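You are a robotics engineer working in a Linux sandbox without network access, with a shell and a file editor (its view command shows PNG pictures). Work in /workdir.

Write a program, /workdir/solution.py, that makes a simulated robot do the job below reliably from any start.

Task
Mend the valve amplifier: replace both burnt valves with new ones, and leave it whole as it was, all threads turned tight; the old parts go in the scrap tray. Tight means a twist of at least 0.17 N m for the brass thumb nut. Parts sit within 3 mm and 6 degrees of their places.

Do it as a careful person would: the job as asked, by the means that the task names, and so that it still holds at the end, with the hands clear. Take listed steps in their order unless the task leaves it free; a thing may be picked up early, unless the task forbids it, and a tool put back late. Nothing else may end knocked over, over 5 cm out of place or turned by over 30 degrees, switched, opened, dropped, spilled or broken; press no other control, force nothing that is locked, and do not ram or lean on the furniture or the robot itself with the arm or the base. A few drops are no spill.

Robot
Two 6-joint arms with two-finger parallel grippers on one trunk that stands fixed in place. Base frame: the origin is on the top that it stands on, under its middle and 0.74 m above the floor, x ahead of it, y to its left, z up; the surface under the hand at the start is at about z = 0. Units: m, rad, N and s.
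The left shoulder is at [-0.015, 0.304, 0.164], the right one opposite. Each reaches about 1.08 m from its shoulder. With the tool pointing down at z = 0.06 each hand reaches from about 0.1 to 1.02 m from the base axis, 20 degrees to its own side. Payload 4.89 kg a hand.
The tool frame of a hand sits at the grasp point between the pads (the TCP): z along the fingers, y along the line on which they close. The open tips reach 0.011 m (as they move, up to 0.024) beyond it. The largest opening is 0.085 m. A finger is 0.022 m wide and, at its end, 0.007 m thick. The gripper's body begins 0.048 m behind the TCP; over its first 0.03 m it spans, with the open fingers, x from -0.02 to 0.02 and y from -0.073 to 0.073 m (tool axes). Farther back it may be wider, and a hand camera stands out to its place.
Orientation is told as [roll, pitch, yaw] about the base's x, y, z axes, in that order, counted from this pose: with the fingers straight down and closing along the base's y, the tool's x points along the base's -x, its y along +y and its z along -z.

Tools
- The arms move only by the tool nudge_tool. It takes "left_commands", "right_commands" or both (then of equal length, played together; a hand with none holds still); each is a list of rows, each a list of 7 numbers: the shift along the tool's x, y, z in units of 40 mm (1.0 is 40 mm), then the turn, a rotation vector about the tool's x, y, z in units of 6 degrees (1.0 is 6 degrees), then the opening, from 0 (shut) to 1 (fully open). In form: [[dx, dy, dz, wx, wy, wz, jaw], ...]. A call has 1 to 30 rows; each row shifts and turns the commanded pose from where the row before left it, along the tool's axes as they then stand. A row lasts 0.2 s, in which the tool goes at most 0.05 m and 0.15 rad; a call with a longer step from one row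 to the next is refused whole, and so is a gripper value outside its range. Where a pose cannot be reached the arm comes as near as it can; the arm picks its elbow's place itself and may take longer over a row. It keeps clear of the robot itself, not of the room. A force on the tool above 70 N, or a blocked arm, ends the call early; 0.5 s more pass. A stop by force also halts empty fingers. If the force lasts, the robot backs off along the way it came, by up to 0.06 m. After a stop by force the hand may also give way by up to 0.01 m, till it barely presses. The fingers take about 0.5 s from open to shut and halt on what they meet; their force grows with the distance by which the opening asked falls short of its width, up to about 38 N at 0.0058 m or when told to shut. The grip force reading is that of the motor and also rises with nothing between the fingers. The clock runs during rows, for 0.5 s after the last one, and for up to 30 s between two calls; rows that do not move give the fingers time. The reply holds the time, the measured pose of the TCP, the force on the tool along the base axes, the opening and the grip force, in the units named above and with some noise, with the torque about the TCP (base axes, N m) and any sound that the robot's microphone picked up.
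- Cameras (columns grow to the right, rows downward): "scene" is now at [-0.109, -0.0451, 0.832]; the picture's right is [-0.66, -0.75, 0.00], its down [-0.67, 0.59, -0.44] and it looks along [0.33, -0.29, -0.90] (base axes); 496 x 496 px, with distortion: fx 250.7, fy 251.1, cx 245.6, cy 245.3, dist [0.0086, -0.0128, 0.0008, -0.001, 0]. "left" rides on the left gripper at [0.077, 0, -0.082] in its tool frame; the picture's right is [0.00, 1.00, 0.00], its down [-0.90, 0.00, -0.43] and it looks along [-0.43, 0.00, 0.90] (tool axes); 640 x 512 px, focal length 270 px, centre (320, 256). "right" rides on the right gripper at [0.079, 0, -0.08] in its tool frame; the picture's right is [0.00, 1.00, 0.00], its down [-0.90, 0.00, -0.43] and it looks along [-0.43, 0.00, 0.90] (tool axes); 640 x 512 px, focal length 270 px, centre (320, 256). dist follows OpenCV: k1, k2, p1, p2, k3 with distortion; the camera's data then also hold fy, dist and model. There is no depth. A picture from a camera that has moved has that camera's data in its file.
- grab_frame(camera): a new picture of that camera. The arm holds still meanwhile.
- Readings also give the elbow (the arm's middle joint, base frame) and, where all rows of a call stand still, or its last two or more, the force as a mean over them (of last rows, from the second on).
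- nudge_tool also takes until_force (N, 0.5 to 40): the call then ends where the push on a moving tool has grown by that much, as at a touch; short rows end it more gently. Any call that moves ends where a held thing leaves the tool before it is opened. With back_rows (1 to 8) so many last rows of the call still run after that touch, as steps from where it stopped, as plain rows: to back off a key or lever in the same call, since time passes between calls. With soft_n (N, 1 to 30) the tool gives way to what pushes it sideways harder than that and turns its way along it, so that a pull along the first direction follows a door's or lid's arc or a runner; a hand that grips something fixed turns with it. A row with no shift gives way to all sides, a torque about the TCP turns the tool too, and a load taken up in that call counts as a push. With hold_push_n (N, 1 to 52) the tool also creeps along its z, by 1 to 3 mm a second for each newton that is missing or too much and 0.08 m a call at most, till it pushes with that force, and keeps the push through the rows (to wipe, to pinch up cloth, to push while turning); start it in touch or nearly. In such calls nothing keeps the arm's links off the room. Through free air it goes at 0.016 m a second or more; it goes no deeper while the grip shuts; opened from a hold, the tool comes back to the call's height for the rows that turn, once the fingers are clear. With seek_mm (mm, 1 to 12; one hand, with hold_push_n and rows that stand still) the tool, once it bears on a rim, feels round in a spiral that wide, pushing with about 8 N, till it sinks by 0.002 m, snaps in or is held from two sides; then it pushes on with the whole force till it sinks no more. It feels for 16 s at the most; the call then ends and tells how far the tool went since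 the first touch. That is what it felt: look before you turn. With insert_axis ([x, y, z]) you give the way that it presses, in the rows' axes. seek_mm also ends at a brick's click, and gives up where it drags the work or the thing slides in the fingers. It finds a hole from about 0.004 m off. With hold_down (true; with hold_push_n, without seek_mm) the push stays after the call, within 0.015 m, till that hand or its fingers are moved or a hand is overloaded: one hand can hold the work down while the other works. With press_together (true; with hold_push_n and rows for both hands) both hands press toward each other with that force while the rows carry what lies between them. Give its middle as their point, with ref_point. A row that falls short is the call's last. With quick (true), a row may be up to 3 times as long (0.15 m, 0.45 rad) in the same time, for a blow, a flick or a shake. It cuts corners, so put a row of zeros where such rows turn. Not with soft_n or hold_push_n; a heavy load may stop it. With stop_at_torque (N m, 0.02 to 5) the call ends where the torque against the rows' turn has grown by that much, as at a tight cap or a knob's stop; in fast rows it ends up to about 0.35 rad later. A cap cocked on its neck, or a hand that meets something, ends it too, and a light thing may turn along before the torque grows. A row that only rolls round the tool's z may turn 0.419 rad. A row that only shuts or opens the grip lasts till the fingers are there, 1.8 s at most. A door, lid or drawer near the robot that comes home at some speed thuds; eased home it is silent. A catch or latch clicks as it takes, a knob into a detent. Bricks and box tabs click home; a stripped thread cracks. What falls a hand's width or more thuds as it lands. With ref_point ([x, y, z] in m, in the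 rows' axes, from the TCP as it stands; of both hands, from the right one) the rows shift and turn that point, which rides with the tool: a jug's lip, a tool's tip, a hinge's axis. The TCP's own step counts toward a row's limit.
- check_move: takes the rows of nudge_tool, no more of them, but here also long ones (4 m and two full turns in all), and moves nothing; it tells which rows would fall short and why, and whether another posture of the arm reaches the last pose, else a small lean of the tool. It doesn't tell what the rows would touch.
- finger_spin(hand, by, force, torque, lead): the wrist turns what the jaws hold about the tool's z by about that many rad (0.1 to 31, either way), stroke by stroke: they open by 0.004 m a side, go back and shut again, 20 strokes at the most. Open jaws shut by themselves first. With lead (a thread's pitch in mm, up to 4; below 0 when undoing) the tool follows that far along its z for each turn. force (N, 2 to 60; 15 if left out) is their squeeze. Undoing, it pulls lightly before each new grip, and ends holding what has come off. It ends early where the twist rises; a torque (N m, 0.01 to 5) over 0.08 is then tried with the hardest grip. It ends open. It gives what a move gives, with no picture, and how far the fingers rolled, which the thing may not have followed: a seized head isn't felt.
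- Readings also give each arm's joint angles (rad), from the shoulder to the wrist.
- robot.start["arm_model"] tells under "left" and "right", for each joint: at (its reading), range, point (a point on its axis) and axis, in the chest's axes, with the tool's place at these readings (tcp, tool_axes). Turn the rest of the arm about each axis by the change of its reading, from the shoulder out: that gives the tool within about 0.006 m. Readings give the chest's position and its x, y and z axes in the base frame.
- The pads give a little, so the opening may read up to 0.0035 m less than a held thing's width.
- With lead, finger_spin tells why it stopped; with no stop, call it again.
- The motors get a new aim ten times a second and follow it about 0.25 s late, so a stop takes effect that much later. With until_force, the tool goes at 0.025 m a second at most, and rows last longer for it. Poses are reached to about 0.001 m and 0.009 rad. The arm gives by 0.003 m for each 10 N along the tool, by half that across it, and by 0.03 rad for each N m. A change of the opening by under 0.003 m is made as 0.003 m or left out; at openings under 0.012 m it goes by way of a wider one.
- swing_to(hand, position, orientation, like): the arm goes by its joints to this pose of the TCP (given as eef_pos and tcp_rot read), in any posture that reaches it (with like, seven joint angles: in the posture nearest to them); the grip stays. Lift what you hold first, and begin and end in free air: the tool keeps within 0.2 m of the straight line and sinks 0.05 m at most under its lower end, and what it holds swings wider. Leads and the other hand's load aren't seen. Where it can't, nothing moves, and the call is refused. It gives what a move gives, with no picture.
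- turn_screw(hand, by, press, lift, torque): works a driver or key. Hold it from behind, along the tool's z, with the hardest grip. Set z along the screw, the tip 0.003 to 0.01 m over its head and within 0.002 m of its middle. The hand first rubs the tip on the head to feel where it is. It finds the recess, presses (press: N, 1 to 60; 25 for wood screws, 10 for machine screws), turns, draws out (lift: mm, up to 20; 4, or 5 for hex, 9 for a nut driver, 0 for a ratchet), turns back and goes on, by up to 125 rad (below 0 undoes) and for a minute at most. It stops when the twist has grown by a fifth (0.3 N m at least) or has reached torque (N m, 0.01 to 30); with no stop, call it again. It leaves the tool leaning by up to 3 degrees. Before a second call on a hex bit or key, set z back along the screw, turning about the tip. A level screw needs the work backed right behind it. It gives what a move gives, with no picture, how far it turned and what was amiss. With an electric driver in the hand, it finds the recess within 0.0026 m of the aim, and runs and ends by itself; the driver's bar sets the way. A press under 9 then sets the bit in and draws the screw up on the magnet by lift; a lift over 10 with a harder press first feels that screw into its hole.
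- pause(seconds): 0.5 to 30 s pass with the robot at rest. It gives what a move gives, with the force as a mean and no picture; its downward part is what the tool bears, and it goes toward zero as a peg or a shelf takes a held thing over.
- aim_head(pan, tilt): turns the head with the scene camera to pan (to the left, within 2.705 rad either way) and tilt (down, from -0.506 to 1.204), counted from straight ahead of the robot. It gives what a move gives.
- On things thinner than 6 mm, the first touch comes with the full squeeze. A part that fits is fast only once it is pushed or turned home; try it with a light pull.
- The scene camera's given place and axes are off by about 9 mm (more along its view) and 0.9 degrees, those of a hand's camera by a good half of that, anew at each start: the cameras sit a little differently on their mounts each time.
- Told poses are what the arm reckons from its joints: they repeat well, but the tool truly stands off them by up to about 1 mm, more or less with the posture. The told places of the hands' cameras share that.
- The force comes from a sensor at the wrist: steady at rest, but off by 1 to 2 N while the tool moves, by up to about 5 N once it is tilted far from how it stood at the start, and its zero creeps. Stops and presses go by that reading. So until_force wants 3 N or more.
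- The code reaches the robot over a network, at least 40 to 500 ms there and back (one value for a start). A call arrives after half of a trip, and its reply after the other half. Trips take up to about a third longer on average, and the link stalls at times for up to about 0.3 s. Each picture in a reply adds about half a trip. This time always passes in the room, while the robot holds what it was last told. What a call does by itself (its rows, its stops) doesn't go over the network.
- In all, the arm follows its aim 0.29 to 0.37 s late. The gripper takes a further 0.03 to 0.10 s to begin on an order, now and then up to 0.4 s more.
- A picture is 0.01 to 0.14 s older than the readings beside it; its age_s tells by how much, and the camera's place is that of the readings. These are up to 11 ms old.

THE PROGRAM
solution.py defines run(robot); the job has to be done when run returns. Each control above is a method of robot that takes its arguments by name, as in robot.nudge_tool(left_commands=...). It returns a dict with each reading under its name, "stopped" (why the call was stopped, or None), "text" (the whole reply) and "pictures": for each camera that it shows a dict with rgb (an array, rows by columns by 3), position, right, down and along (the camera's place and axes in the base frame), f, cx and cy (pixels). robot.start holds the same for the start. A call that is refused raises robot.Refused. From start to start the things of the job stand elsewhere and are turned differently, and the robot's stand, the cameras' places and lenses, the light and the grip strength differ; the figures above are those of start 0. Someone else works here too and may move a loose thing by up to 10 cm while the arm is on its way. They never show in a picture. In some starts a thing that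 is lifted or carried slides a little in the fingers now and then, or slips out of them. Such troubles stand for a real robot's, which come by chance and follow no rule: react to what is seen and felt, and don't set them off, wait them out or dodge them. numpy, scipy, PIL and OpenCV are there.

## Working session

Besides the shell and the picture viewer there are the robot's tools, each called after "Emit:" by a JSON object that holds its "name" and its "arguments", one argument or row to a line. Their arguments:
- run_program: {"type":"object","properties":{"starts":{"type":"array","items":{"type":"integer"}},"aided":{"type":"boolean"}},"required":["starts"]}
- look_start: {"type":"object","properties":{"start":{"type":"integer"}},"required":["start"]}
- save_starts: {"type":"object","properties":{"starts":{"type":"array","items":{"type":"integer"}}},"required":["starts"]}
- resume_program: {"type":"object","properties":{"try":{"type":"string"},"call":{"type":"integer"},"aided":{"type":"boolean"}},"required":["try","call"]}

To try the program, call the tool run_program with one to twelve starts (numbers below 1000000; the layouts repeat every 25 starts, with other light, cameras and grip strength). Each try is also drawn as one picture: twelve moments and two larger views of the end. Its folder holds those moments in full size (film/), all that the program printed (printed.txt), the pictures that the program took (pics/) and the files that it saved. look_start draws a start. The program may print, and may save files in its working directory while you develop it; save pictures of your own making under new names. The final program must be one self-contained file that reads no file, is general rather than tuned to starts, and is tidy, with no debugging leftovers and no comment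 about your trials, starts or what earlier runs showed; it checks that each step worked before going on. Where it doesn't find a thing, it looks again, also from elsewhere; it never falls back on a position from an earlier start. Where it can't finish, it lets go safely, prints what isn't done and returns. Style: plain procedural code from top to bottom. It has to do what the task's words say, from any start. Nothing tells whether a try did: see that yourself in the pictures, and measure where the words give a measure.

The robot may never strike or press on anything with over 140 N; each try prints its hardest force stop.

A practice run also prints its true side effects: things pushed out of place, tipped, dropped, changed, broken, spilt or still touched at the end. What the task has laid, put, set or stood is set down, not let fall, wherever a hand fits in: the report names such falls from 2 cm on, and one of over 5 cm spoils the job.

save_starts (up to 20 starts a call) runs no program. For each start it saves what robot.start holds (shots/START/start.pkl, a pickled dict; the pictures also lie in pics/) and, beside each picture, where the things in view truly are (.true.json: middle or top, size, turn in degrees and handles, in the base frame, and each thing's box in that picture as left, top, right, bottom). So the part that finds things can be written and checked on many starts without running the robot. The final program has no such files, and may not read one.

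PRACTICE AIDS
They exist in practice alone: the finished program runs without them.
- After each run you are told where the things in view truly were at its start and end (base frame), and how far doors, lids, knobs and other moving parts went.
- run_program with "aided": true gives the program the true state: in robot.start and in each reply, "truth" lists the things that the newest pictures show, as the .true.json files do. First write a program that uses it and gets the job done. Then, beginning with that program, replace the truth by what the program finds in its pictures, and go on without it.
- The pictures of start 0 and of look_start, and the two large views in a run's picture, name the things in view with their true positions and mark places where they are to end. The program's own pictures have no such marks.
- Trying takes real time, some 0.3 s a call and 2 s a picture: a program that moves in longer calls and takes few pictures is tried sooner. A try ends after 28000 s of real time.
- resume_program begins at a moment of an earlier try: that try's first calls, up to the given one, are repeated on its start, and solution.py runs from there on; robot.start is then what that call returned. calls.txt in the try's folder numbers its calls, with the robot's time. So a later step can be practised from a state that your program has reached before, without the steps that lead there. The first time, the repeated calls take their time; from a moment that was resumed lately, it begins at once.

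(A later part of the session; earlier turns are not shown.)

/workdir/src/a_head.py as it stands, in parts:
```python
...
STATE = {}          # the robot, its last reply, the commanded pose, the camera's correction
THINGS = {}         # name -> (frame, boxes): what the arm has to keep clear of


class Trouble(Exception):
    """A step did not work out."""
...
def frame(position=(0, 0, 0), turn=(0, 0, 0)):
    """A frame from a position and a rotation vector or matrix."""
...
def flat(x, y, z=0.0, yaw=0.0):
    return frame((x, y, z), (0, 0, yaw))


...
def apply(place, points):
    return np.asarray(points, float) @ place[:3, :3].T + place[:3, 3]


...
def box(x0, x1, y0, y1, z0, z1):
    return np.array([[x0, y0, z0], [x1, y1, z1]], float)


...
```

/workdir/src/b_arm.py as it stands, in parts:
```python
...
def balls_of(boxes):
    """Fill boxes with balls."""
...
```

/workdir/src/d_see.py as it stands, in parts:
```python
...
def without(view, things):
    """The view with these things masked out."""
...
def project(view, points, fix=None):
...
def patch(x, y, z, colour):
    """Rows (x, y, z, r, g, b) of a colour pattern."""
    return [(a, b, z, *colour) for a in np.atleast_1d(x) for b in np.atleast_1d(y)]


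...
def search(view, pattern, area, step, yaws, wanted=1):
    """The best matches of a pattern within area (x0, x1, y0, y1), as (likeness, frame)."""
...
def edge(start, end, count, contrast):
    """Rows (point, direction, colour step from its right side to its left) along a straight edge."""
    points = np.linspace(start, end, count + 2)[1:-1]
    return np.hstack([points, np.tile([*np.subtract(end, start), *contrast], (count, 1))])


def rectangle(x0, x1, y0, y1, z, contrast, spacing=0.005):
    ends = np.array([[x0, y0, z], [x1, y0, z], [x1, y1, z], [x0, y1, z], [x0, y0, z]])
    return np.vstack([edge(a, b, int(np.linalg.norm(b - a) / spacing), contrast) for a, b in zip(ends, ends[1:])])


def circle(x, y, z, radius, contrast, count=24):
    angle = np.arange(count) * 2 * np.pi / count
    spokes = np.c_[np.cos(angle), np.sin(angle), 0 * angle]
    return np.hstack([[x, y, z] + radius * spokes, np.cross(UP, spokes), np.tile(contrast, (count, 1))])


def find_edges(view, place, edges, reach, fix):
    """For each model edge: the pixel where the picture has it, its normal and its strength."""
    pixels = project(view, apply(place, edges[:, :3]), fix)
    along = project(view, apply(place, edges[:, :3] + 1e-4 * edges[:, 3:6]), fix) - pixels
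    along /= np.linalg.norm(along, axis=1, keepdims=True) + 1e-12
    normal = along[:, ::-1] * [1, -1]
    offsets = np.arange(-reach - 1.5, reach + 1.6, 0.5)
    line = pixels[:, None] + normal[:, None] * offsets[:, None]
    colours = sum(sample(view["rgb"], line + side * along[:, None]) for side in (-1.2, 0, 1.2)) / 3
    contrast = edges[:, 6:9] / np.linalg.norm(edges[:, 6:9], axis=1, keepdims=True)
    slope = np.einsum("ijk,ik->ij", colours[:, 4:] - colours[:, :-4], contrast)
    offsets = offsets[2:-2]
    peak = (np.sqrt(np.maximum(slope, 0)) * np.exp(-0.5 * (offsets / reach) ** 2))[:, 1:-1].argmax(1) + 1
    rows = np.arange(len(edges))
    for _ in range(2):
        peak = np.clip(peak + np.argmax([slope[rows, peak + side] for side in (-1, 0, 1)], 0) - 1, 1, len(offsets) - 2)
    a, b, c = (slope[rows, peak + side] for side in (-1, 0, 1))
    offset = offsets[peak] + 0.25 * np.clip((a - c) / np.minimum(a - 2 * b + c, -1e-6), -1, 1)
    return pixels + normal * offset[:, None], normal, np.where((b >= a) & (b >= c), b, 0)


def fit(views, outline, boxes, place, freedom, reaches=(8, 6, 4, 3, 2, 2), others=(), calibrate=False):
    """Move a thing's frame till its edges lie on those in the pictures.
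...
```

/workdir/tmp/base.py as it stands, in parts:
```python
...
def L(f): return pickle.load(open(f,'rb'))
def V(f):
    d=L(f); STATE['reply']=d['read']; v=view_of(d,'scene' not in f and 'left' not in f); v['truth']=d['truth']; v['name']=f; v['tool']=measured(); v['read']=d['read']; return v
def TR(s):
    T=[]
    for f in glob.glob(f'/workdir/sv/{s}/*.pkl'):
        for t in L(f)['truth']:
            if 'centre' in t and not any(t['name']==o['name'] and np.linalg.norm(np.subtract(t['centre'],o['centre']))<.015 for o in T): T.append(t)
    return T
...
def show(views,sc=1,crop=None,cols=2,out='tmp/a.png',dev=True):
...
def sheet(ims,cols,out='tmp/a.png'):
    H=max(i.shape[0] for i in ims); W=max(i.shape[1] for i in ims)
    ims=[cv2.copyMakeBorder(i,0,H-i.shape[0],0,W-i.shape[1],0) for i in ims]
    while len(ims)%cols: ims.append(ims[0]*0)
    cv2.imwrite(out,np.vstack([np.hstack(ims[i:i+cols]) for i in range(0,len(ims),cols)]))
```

View /workdir/tmp/a.png

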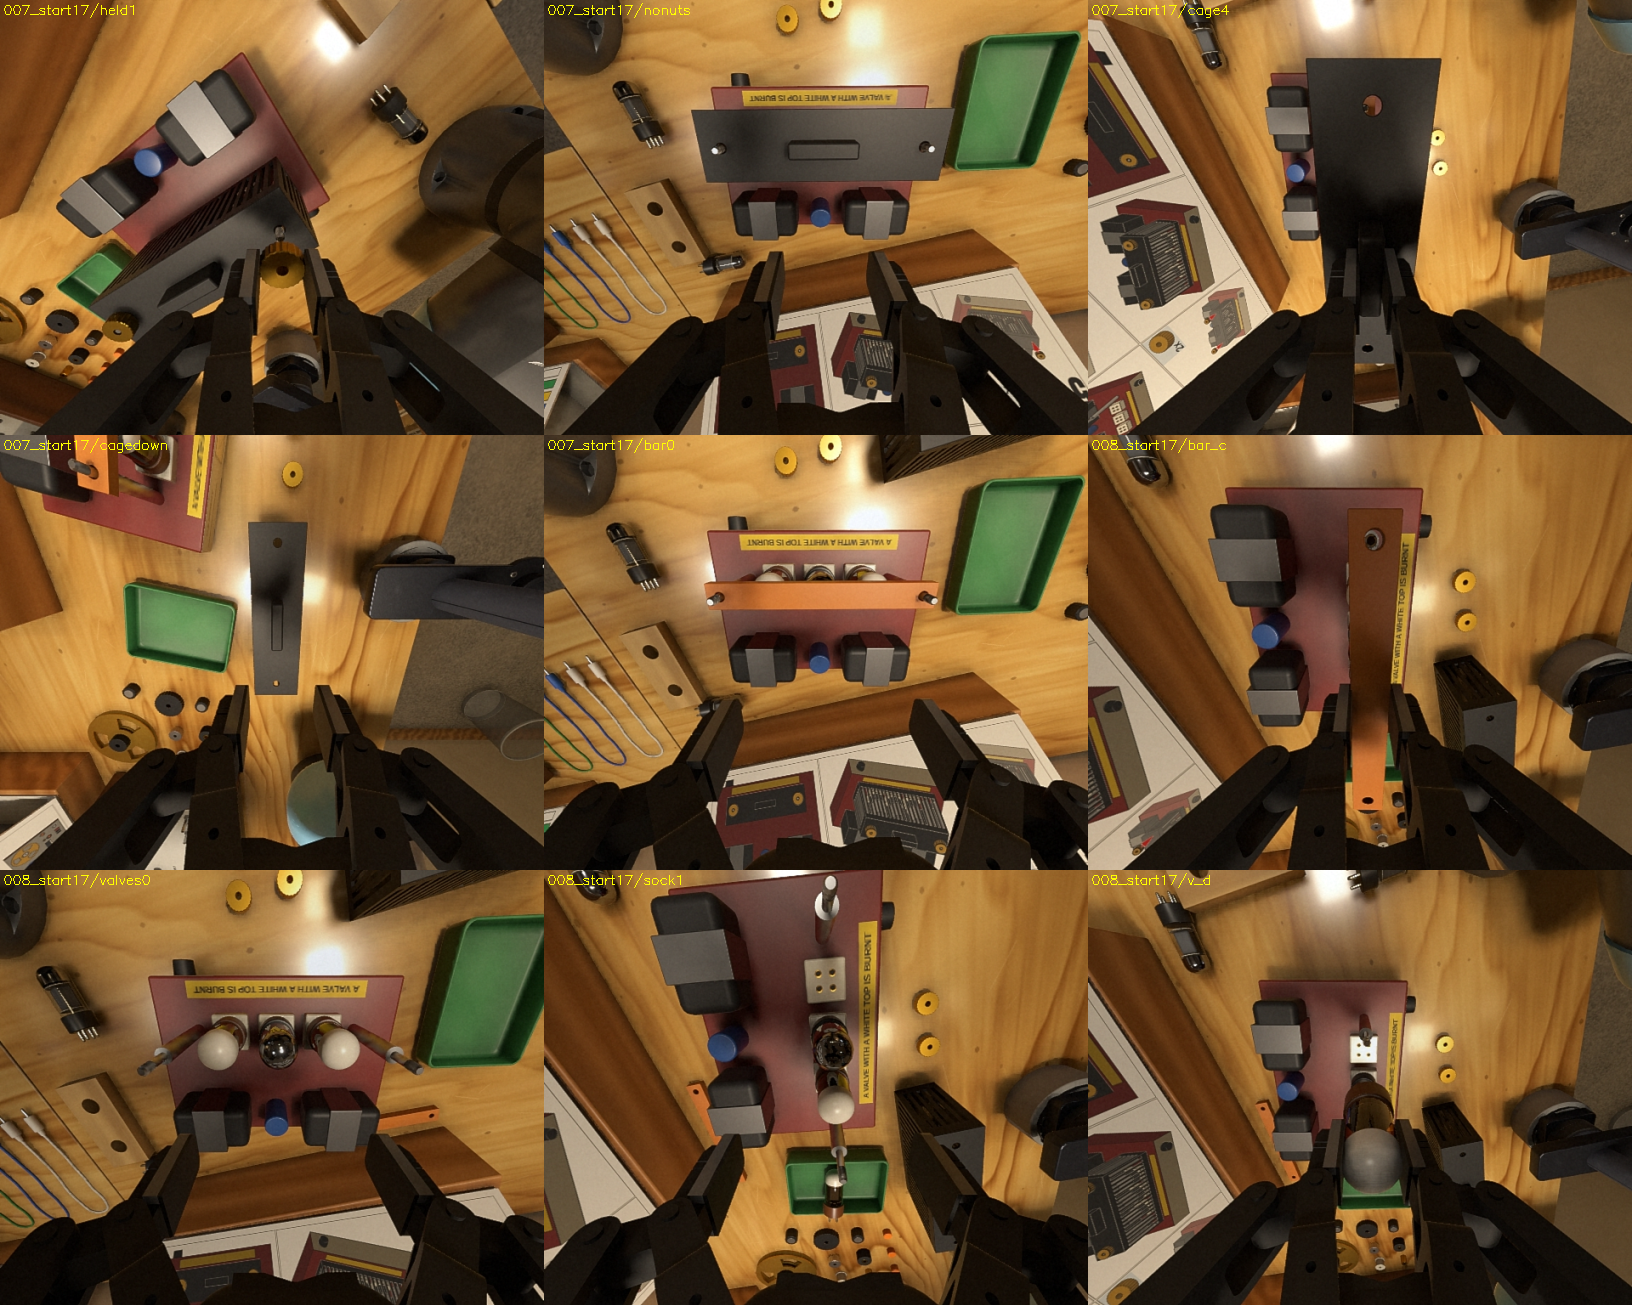

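```bash
cd /workdir && cat > src/e_things.py <<'E'
# ---------------------------------------------------------------- the things of the job
#
# A kind of thing has: boxes that contain it, a colour pattern to find it by (with the step and the
# least likeness of that search), its edges for an eye, and the width that the jaws close on.
# Each frame lies under the thing's middle, with x along its length.

WOOD, RED, BLACK, GREY = (182, 135, 70), (105, 65, 55), (62, 57, 50), (140, 130, 115)
BRASS, YELLOW, BLUE, GREEN = (215, 160, 45), (150, 120, 50), (85, 100, 135), (75, 125, 65)
BROWN, WHITE, SOOT, ORANGE = (85, 48, 20), (170, 155, 135), (42, 36, 32), (205, 115, 55)
DARKER, LIGHTER, GOLDEN = (-0.8, -1, -0.4), (1, 1, 1), (1, 0.7, 0)
STUDS, SOCKETS = (-0.078, 0.078), (-0.044, 0.0, 0.044)

AMPLIFIER_EDGES = np.vstack(
    [rectangle(x - 0.0145, x + 0.0145, 0.065, 0.1124, 0.1065, LIGHTER, 0.004) for x in (-0.065, 0.065)]
    + [rectangle(-0.0855, 0.0855, -0.046, -0.0302, 0.055, (0.5, 1, -0.2), 0.007),
       rectangle(-0.1196, 0.1196, -0.0496, 0.1196, 0.054, DARKER, 0.012),
       circle(0, 0.091, 0.0945, 0.0117, (-0.6, 0.2, 1), 12)])
AMPLIFIER = {
    "boxes": [box(-0.119, 0.119, -0.049, 0.119, 0, 0.053), box(0.07, 0.1, -0.065, -0.049, 0.01, 0.042),
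              box(-0.1, -0.03, 0.066, 0.112, 0.05, 0.105), box(0.03, 0.1, 0.066, 0.112, 0.05, 0.105),
              box(-0.011, 0.011, 0.08, 0.102, 0.05, 0.094)]
    + [box(x - 0.005, x + 0.005, -0.005, 0.005, 0.05, 0.171) for x in STUDS],
    "pattern": patch((-0.111, 0.111), (-0.035, 0.0, 0.04, 0.08, 0.11), 0.055, RED)
    + patch((-0.08, -0.04, 0.0, 0.04, 0.08), 0.052, 0.055, RED)
    + patch((-0.07, -0.035, 0.0, 0.035, 0.07), -0.038, 0.055, YELLOW)
    + patch((-0.065, 0.065), (0.074, 0.089, 0.104), 0.106, GREY)
    + patch((-0.09, -0.04, 0.04, 0.09), (0.078, 0.1), 0.104, BLACK)
    + patch((-0.004, 0.004), (0.087, 0.095), 0.095, BLUE)
    + patch((-0.132, 0.132), (-0.03, 0.03, 0.09), 0.054, WOOD)
    + patch((-0.09, -0.02, 0.05), (-0.062, 0.14), 0.054, WOOD),
    "edges": lambda eye: AMPLIFIER_EDGES, "step": 0.012, "least": 0.45, "period": 2 * np.pi, "width": 0.07}
CLOSED_PATTERN = (AMPLIFIER["pattern"] + patch((-0.055, -0.02, 0.02, 0.055), (-0.016, 0.016), 0.159, BLACK)
                  + patch((-0.084, -0.072, 0.072, 0.084), (-0.005, 0.005), 0.172, BRASS))

CAGE = {
    "boxes": [box(-0.095, 0.095, -0.027, 0.027, 0, 0.104), box(-0.025, 0.025, -0.006, 0.006, 0.104, 0.124)],
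    "pattern": patch((-0.088, -0.06, -0.03, 0.03, 0.06, 0.088), (-0.02, 0.02), 0.104, BLACK)
    + patch((-0.085, -0.03, 0.03, 0.085), (-0.036, 0.036), 0.104, WOOD) + patch((-0.104, 0.104), (-0.015, 0.015), 0.104, WOOD),
    "edges": lambda eye: rectangle(-0.095, 0.095, -0.027, 0.027, 0.104, (-1, -0.4, -0.2), 0.004),
    "step": 0.008, "least": 0.45, "period": np.pi, "width": 0.012, "grip": 0.131}

BAR = {
    "boxes": [box(-0.088, 0.088, -0.01, 0.01, 0, 0.012)],
    "pattern": patch((-0.085, -0.068, -0.035, 0.0, 0.035, 0.068, 0.085), (-0.006, 0.006), 0.012, ORANGE)
    + patch((-0.08, -0.04, 0.0, 0.04, 0.08), (-0.018, 0.018), 0.006, WOOD) + patch((-0.096, 0.096), (-0.005, 0.005), 0.006, WOOD),
    "edges": lambda eye: np.vstack([rectangle(-0.088, 0.088, -0.01, 0.01, 0.012, (1, -1, -0.6), 0.004)]
                                   + [circle(x, 0, 0.012, 0.004, (-1, -0.4, 0), 16) for x in STUDS]),
    "step": 0.006, "least": 0.45, "period": np.pi, "width": 0.02, "grip": 0.026}

NUT = {
    "boxes": [box(-0.012, 0.012, -0.012, 0.012, 0, 0.013)],
    "pattern": [(*row[:3], *BRASS) for row in circle(0, 0, 0.013, 0.008, LIGHTER, 10)]
    + [(*row[:3], *WOOD) for row in circle(0, 0, 0.006, 0.019, LIGHTER, 10)] + 2 * patch(0, 0, 0.013, BROWN),
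    "edges": lambda eye: np.vstack([circle(0, 0, 0.013, 0.0121, (1, 0.7, -1), 24), circle(0, 0, 0.013, 0.0032, DARKER, 12)]),
    "step": 0.003, "least": 0.45, "period": 0, "width": 0.025, "grip": 0.027}

TRAY = {
    "boxes": [box(-0.055, 0.055, -0.075, 0.075, 0, 0.004)]
    + [box(x - 0.002, x + 0.002, -0.075, 0.075, 0, 0.032) for x in (-0.053, 0.053)]
    + [box(-0.055, 0.055, y - 0.002, y + 0.002, 0, 0.032) for y in (-0.073, 0.073)],
    "pattern": patch((-0.048, 0.048), np.linspace(-0.068, 0.068, 5), 0.03, GREEN)
    + patch((-0.025, 0.025), (-0.068, -0.03, 0.03, 0.068), 0.03, GREEN)
    + patch((-0.064, 0.064), (-0.06, -0.02, 0.02, 0.06), 0.026, WOOD) + patch((-0.035, 0.0, 0.035), (-0.084, 0.084), 0.026, WOOD),
    "edges": None, "step": 0.01, "least": 0.62, "period": np.pi}

HOLDER = {
    "boxes": [box(-0.03, 0.03, -0.07, 0.07, 0, 0.022)],
    "pattern": [row for y in (-0.035, 0.035) for row in patch((-0.005, 0.005), (y - 0.005, y + 0.005), 0.022, BROWN)
                + patch((-0.017, 0.017), (y - 0.012, y, y + 0.012), 0.022, WOOD) + patch(0, (y - 0.017, y + 0.017), 0.022, WOOD)],
    "edges": None, "step": 0.006, "least": 0.85, "period": np.pi}

LEAFLET_PATTERN = (patch(0, np.linspace(-0.195, 0.195, 9), 0.008, BROWN) + patch(0, np.linspace(-0.195, 0.195, 5), 0.085, BROWN)
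                   + patch(-0.008, np.linspace(-0.195, 0.195, 9), 0, WOOD) + patch(0.012, np.linspace(-0.195, 0.195, 5), 0.115, WHITE))


def valve_edges(eye):
    """The outline of a valve's base and of its dome. Its frame lies at the pins' tips, z along it."""
    facing = flat(0, 0, 0, np.arctan2(eye[1], eye[0]))
    graze = np.arccos(min(0.016 / np.hypot(*eye[:2]), 1))
    x, y = 0.016 * np.cos(graze), 0.016 * np.sin(graze)
    sides = [edge((x, y, 0.014), (x, y, 0.03), 7, DARKER), edge((x, -y, 0.03), (x, -y, 0.014), 7, DARKER)]
    rim = circle(0, 0, 0.014, 0.016, DARKER, 40)
    rim = rim[rim[:, 0] > x] if eye[2] > 0.014 else rim[rim[:, 0] < x] * [1, 1, 1, -1, -1, -1, 1, 1, 1]
    slant = frame((0, 0, 0.068), (0, np.arctan2(np.hypot(*eye[:2]), eye[2] - 0.068), 0))
    dome = edges_at(slant, circle(0, 0, 0.0012, 0.0135, DARKER, 32))
    return edges_at(facing, np.vstack([*sides, rim, dome[dome[:, 2] > 0.067]]))


VALVE_BOXES = [box(-0.007, 0.007, -0.007, 0.007, 0, 0.014), box(-0.0145, 0.0145, -0.0145, 0.0145, 0.014, 0.081)]
STANDING = {
    "boxes": VALVE_BOXES,
    "pattern": [row for z in (0.022, 0.045, 0.07) for row in patch((-0.005, 0.005), (-0.005, 0.005), z, SOOT)]
    + [(*row[:3], *WOOD) for z in (0.022, 0.068) for row in circle(0, 0, z, 0.024, LIGHTER, 8)],
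    "edges": valve_edges, "step": 0.005, "least": 0.45, "period": 0, "width": 0.0285, "grip": 0.07, "glass": True}
LYING = {
    "boxes": VALVE_BOXES, "rest": frame((-0.041, 0, 0.0174), (0, np.radians(92.6), 0)),
    "pattern": patch((-0.024, -0.019, -0.014), (-0.012, -0.004, 0.004, 0.012), 0.017, SOOT)
    + patch((-0.002, 0.006, 0.014), (-0.005, 0.005), 0.016, BLACK) + patch((0.026, 0.032), (-0.007, 0.007), 0.016, SOOT)
    + patch((-0.024, -0.015), (-0.021, 0.021), 0.016, WOOD) + patch((-0.004, 0.005, 0.014, 0.032), (-0.016, 0.016), 0.016, WOOD)
    + patch((-0.038, 0.046), (-0.01, 0.01), 0.016, WOOD),
    "edges": valve_edges, "step": 0.007, "least": 0.6, "period": 2 * np.pi, "width": 0.0285, "glass": True}

SEATS = {"cage": flat(0, 0, 0.055), "bar": flat(0, 0, 0.142),
         **{f"nut {i}": flat(x, 0, 0.159) for i, x in enumerate(STUDS)},
         **{f"valve {i}": flat(x, 0, 0.058) for i, x in enumerate(SOCKETS)}}


def put(name, place, kind=None):
    """Note where a thing is; what is mounted on the amplifier goes with it."""
    KINDS[name] = kind or KINDS[name]
    THINGS[name] = (place, KINDS[name]["boxes"])
    if name == "amplifier":
        for part, seat in MOUNTED.items():
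            put(part, place @ seat)


def place_of(name):
    return THINGS[name][0]


def hold(name, grip):
    """Note that a thing is in the hand, at this frame in the tool's frame."""
    THINGS.pop(name, None)
    MOUNTED.pop(name, None)
    balls = balls_of(KINDS[name]["boxes"])
    STATE["held"] = {"name": name, "grip": grip, "balls": np.c_[apply(grip, balls[:, :3]), balls[:, 3]]}


E
python3 - <<'E'
s=open('/workdir/src/d_see.py').read()
s=s.replace('''def find_edges(''','''def edges_at(place, edges):
    return np.hstack([apply(place, edges[:, :3]), edges[:, 3:6] @ place[:3, :3].T, edges[:, 6:]])


def find_edges(''')
open('/workdir/src/d_see.py','w').write(s)
s=open('/workdir/src/a_head.py').read()
s=s.replace('''THINGS = {}         # name -> (frame, boxes): what the arm has to keep clear of
''','''THINGS = {}         # name -> (frame, boxes): what the arm has to keep clear of
KINDS = {}          # name -> what that thing looks like
MOUNTED = {}        # name -> frame on the amplifier, for the parts that sit on it
''')
open('/workdir/src/a_head.py','w').write(s)
E
cat > tmp/t7.py <<'E'
exec(open('tmp/base.py').read())
yaws=np.radians(np.arange(-180,180,15)); ims=[]
for s in (2,3,4,8,9,10,12,14,22,23):
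    T=TR(s); a,STATE['fix']=L(f'tmp/cal_{s}.pkl'); y=a[1,3]
    THINGS.clear(); THINGS['amp']=(a,AMPLIFIER['boxes']); THINGS['cage']=(a@SEATS['cage'],CAGE['boxes'])
    for t in T:
      if t['name']=='valve' and t['centre'][2]<.03:
        best=None
        for f in glob.glob(f'sv/{s}/cal*.pkl'):
            v=without(V(f),THINGS.values()); c=np.array(t['centre']); p=project(v,c)
            m=search(v,LYING['pattern'],(c[0]-.01,c[0]+.011,c[1]-.01,c[1]+.011),.007,yaws)
            if m and (best is None or m[0][0]>best[0]): best=(*m[0],v,p)
        if best is None: continue
        sc,pl,v,p=best; o=[]
        for turn in (np.pi,0):
            g,q=fit([v],valve_edges,[],pl@flat(0,0,0,turn)@LYING['rest'],[0,.01,.01,.2,0,0],(5,4,3,2,2)); o.append(round(q,2))
        print(s,round(sc,2),o,((apply(g,[0,0,.041])-c)*1e3).round(1))
        x0,y0=max(p[0]-50,0),max(p[1]-50,0); ims+=show([v],3,(x0,y0,x0+100,y0+100),out=None)
sheet(ims,5)
E
python3 tmp/t7.py
```

```text
2 0.94 [np.float64(0.74), np.float64(0.97)] [ 0.4 -0.6  0.3]
2 0.87 [np.float64(0.33), np.float64(0.8)] [ 1.  -3.5  0.4]
3 0.93 [np.float64(0.6), np.float64(0.92)] [-0.1 -2.4  0.7]
3 0.87 [np.float64(0.63), np.float64(0.97)] [ 0.1 -2.7  0.5]
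4 0.9 [np.float64(0.44), np.float64(0.9)] [ 1.7 -0.3  0.3]
4 0.92 [np.float64(0.67), np.float64(0.88)] [ 1.8 -0.6  0.3]
8 0.84 [np.float64(0.31), np.float64(0.26)] [1.2 7.5 0.4]
8 0.96 [np.float64(0.48), np.float64(0.84)] [-0.3  0.5  0.4]
9 0.89 [np.float64(0.8), np.float64(0.96)] [0.7 0.9 0.5]
9 0.95 [np.float64(0.68), np.float64(0.96)] [-0.1  0.5  0.5]
10 0.88 [np.float64(0.68), np.float64(0.86)] [-3.6 -0.6  0.4]
10 0.94 [np.float64(0.66), np.float64(0.88)] [-0.1 -0.2  0.4]
12 0.86 [np.float64(0.58), np.float64(0.65)] [0.7 1.9 0.7]
12 0.92 [np.float64(0.54), np.float64(0.87)] [0.6 0.3 0.4]
14 0.93 [np.float64(0.64), np.float64(0.88)] [-0.9  0.5  0.5]
14 0.89 [np.float64(0.48), np.float64(0.77)] [0.  0.7 0.7]
22 0.77 [np.float64(0.86), np.float64(0.65)] [1.1 0.2 0.5]
22 0.89 [np.float64(0.54), np.float64(0.9)] [ 2.1 -0.1  0.6]
23 0.91 [np.float64(0.54), np.float64(0.92)] [2.2 1.1 0.6]
23 0.82 [np.float64(0.52), np.float64(0.46)] [6.5 7.3 0.5]
```

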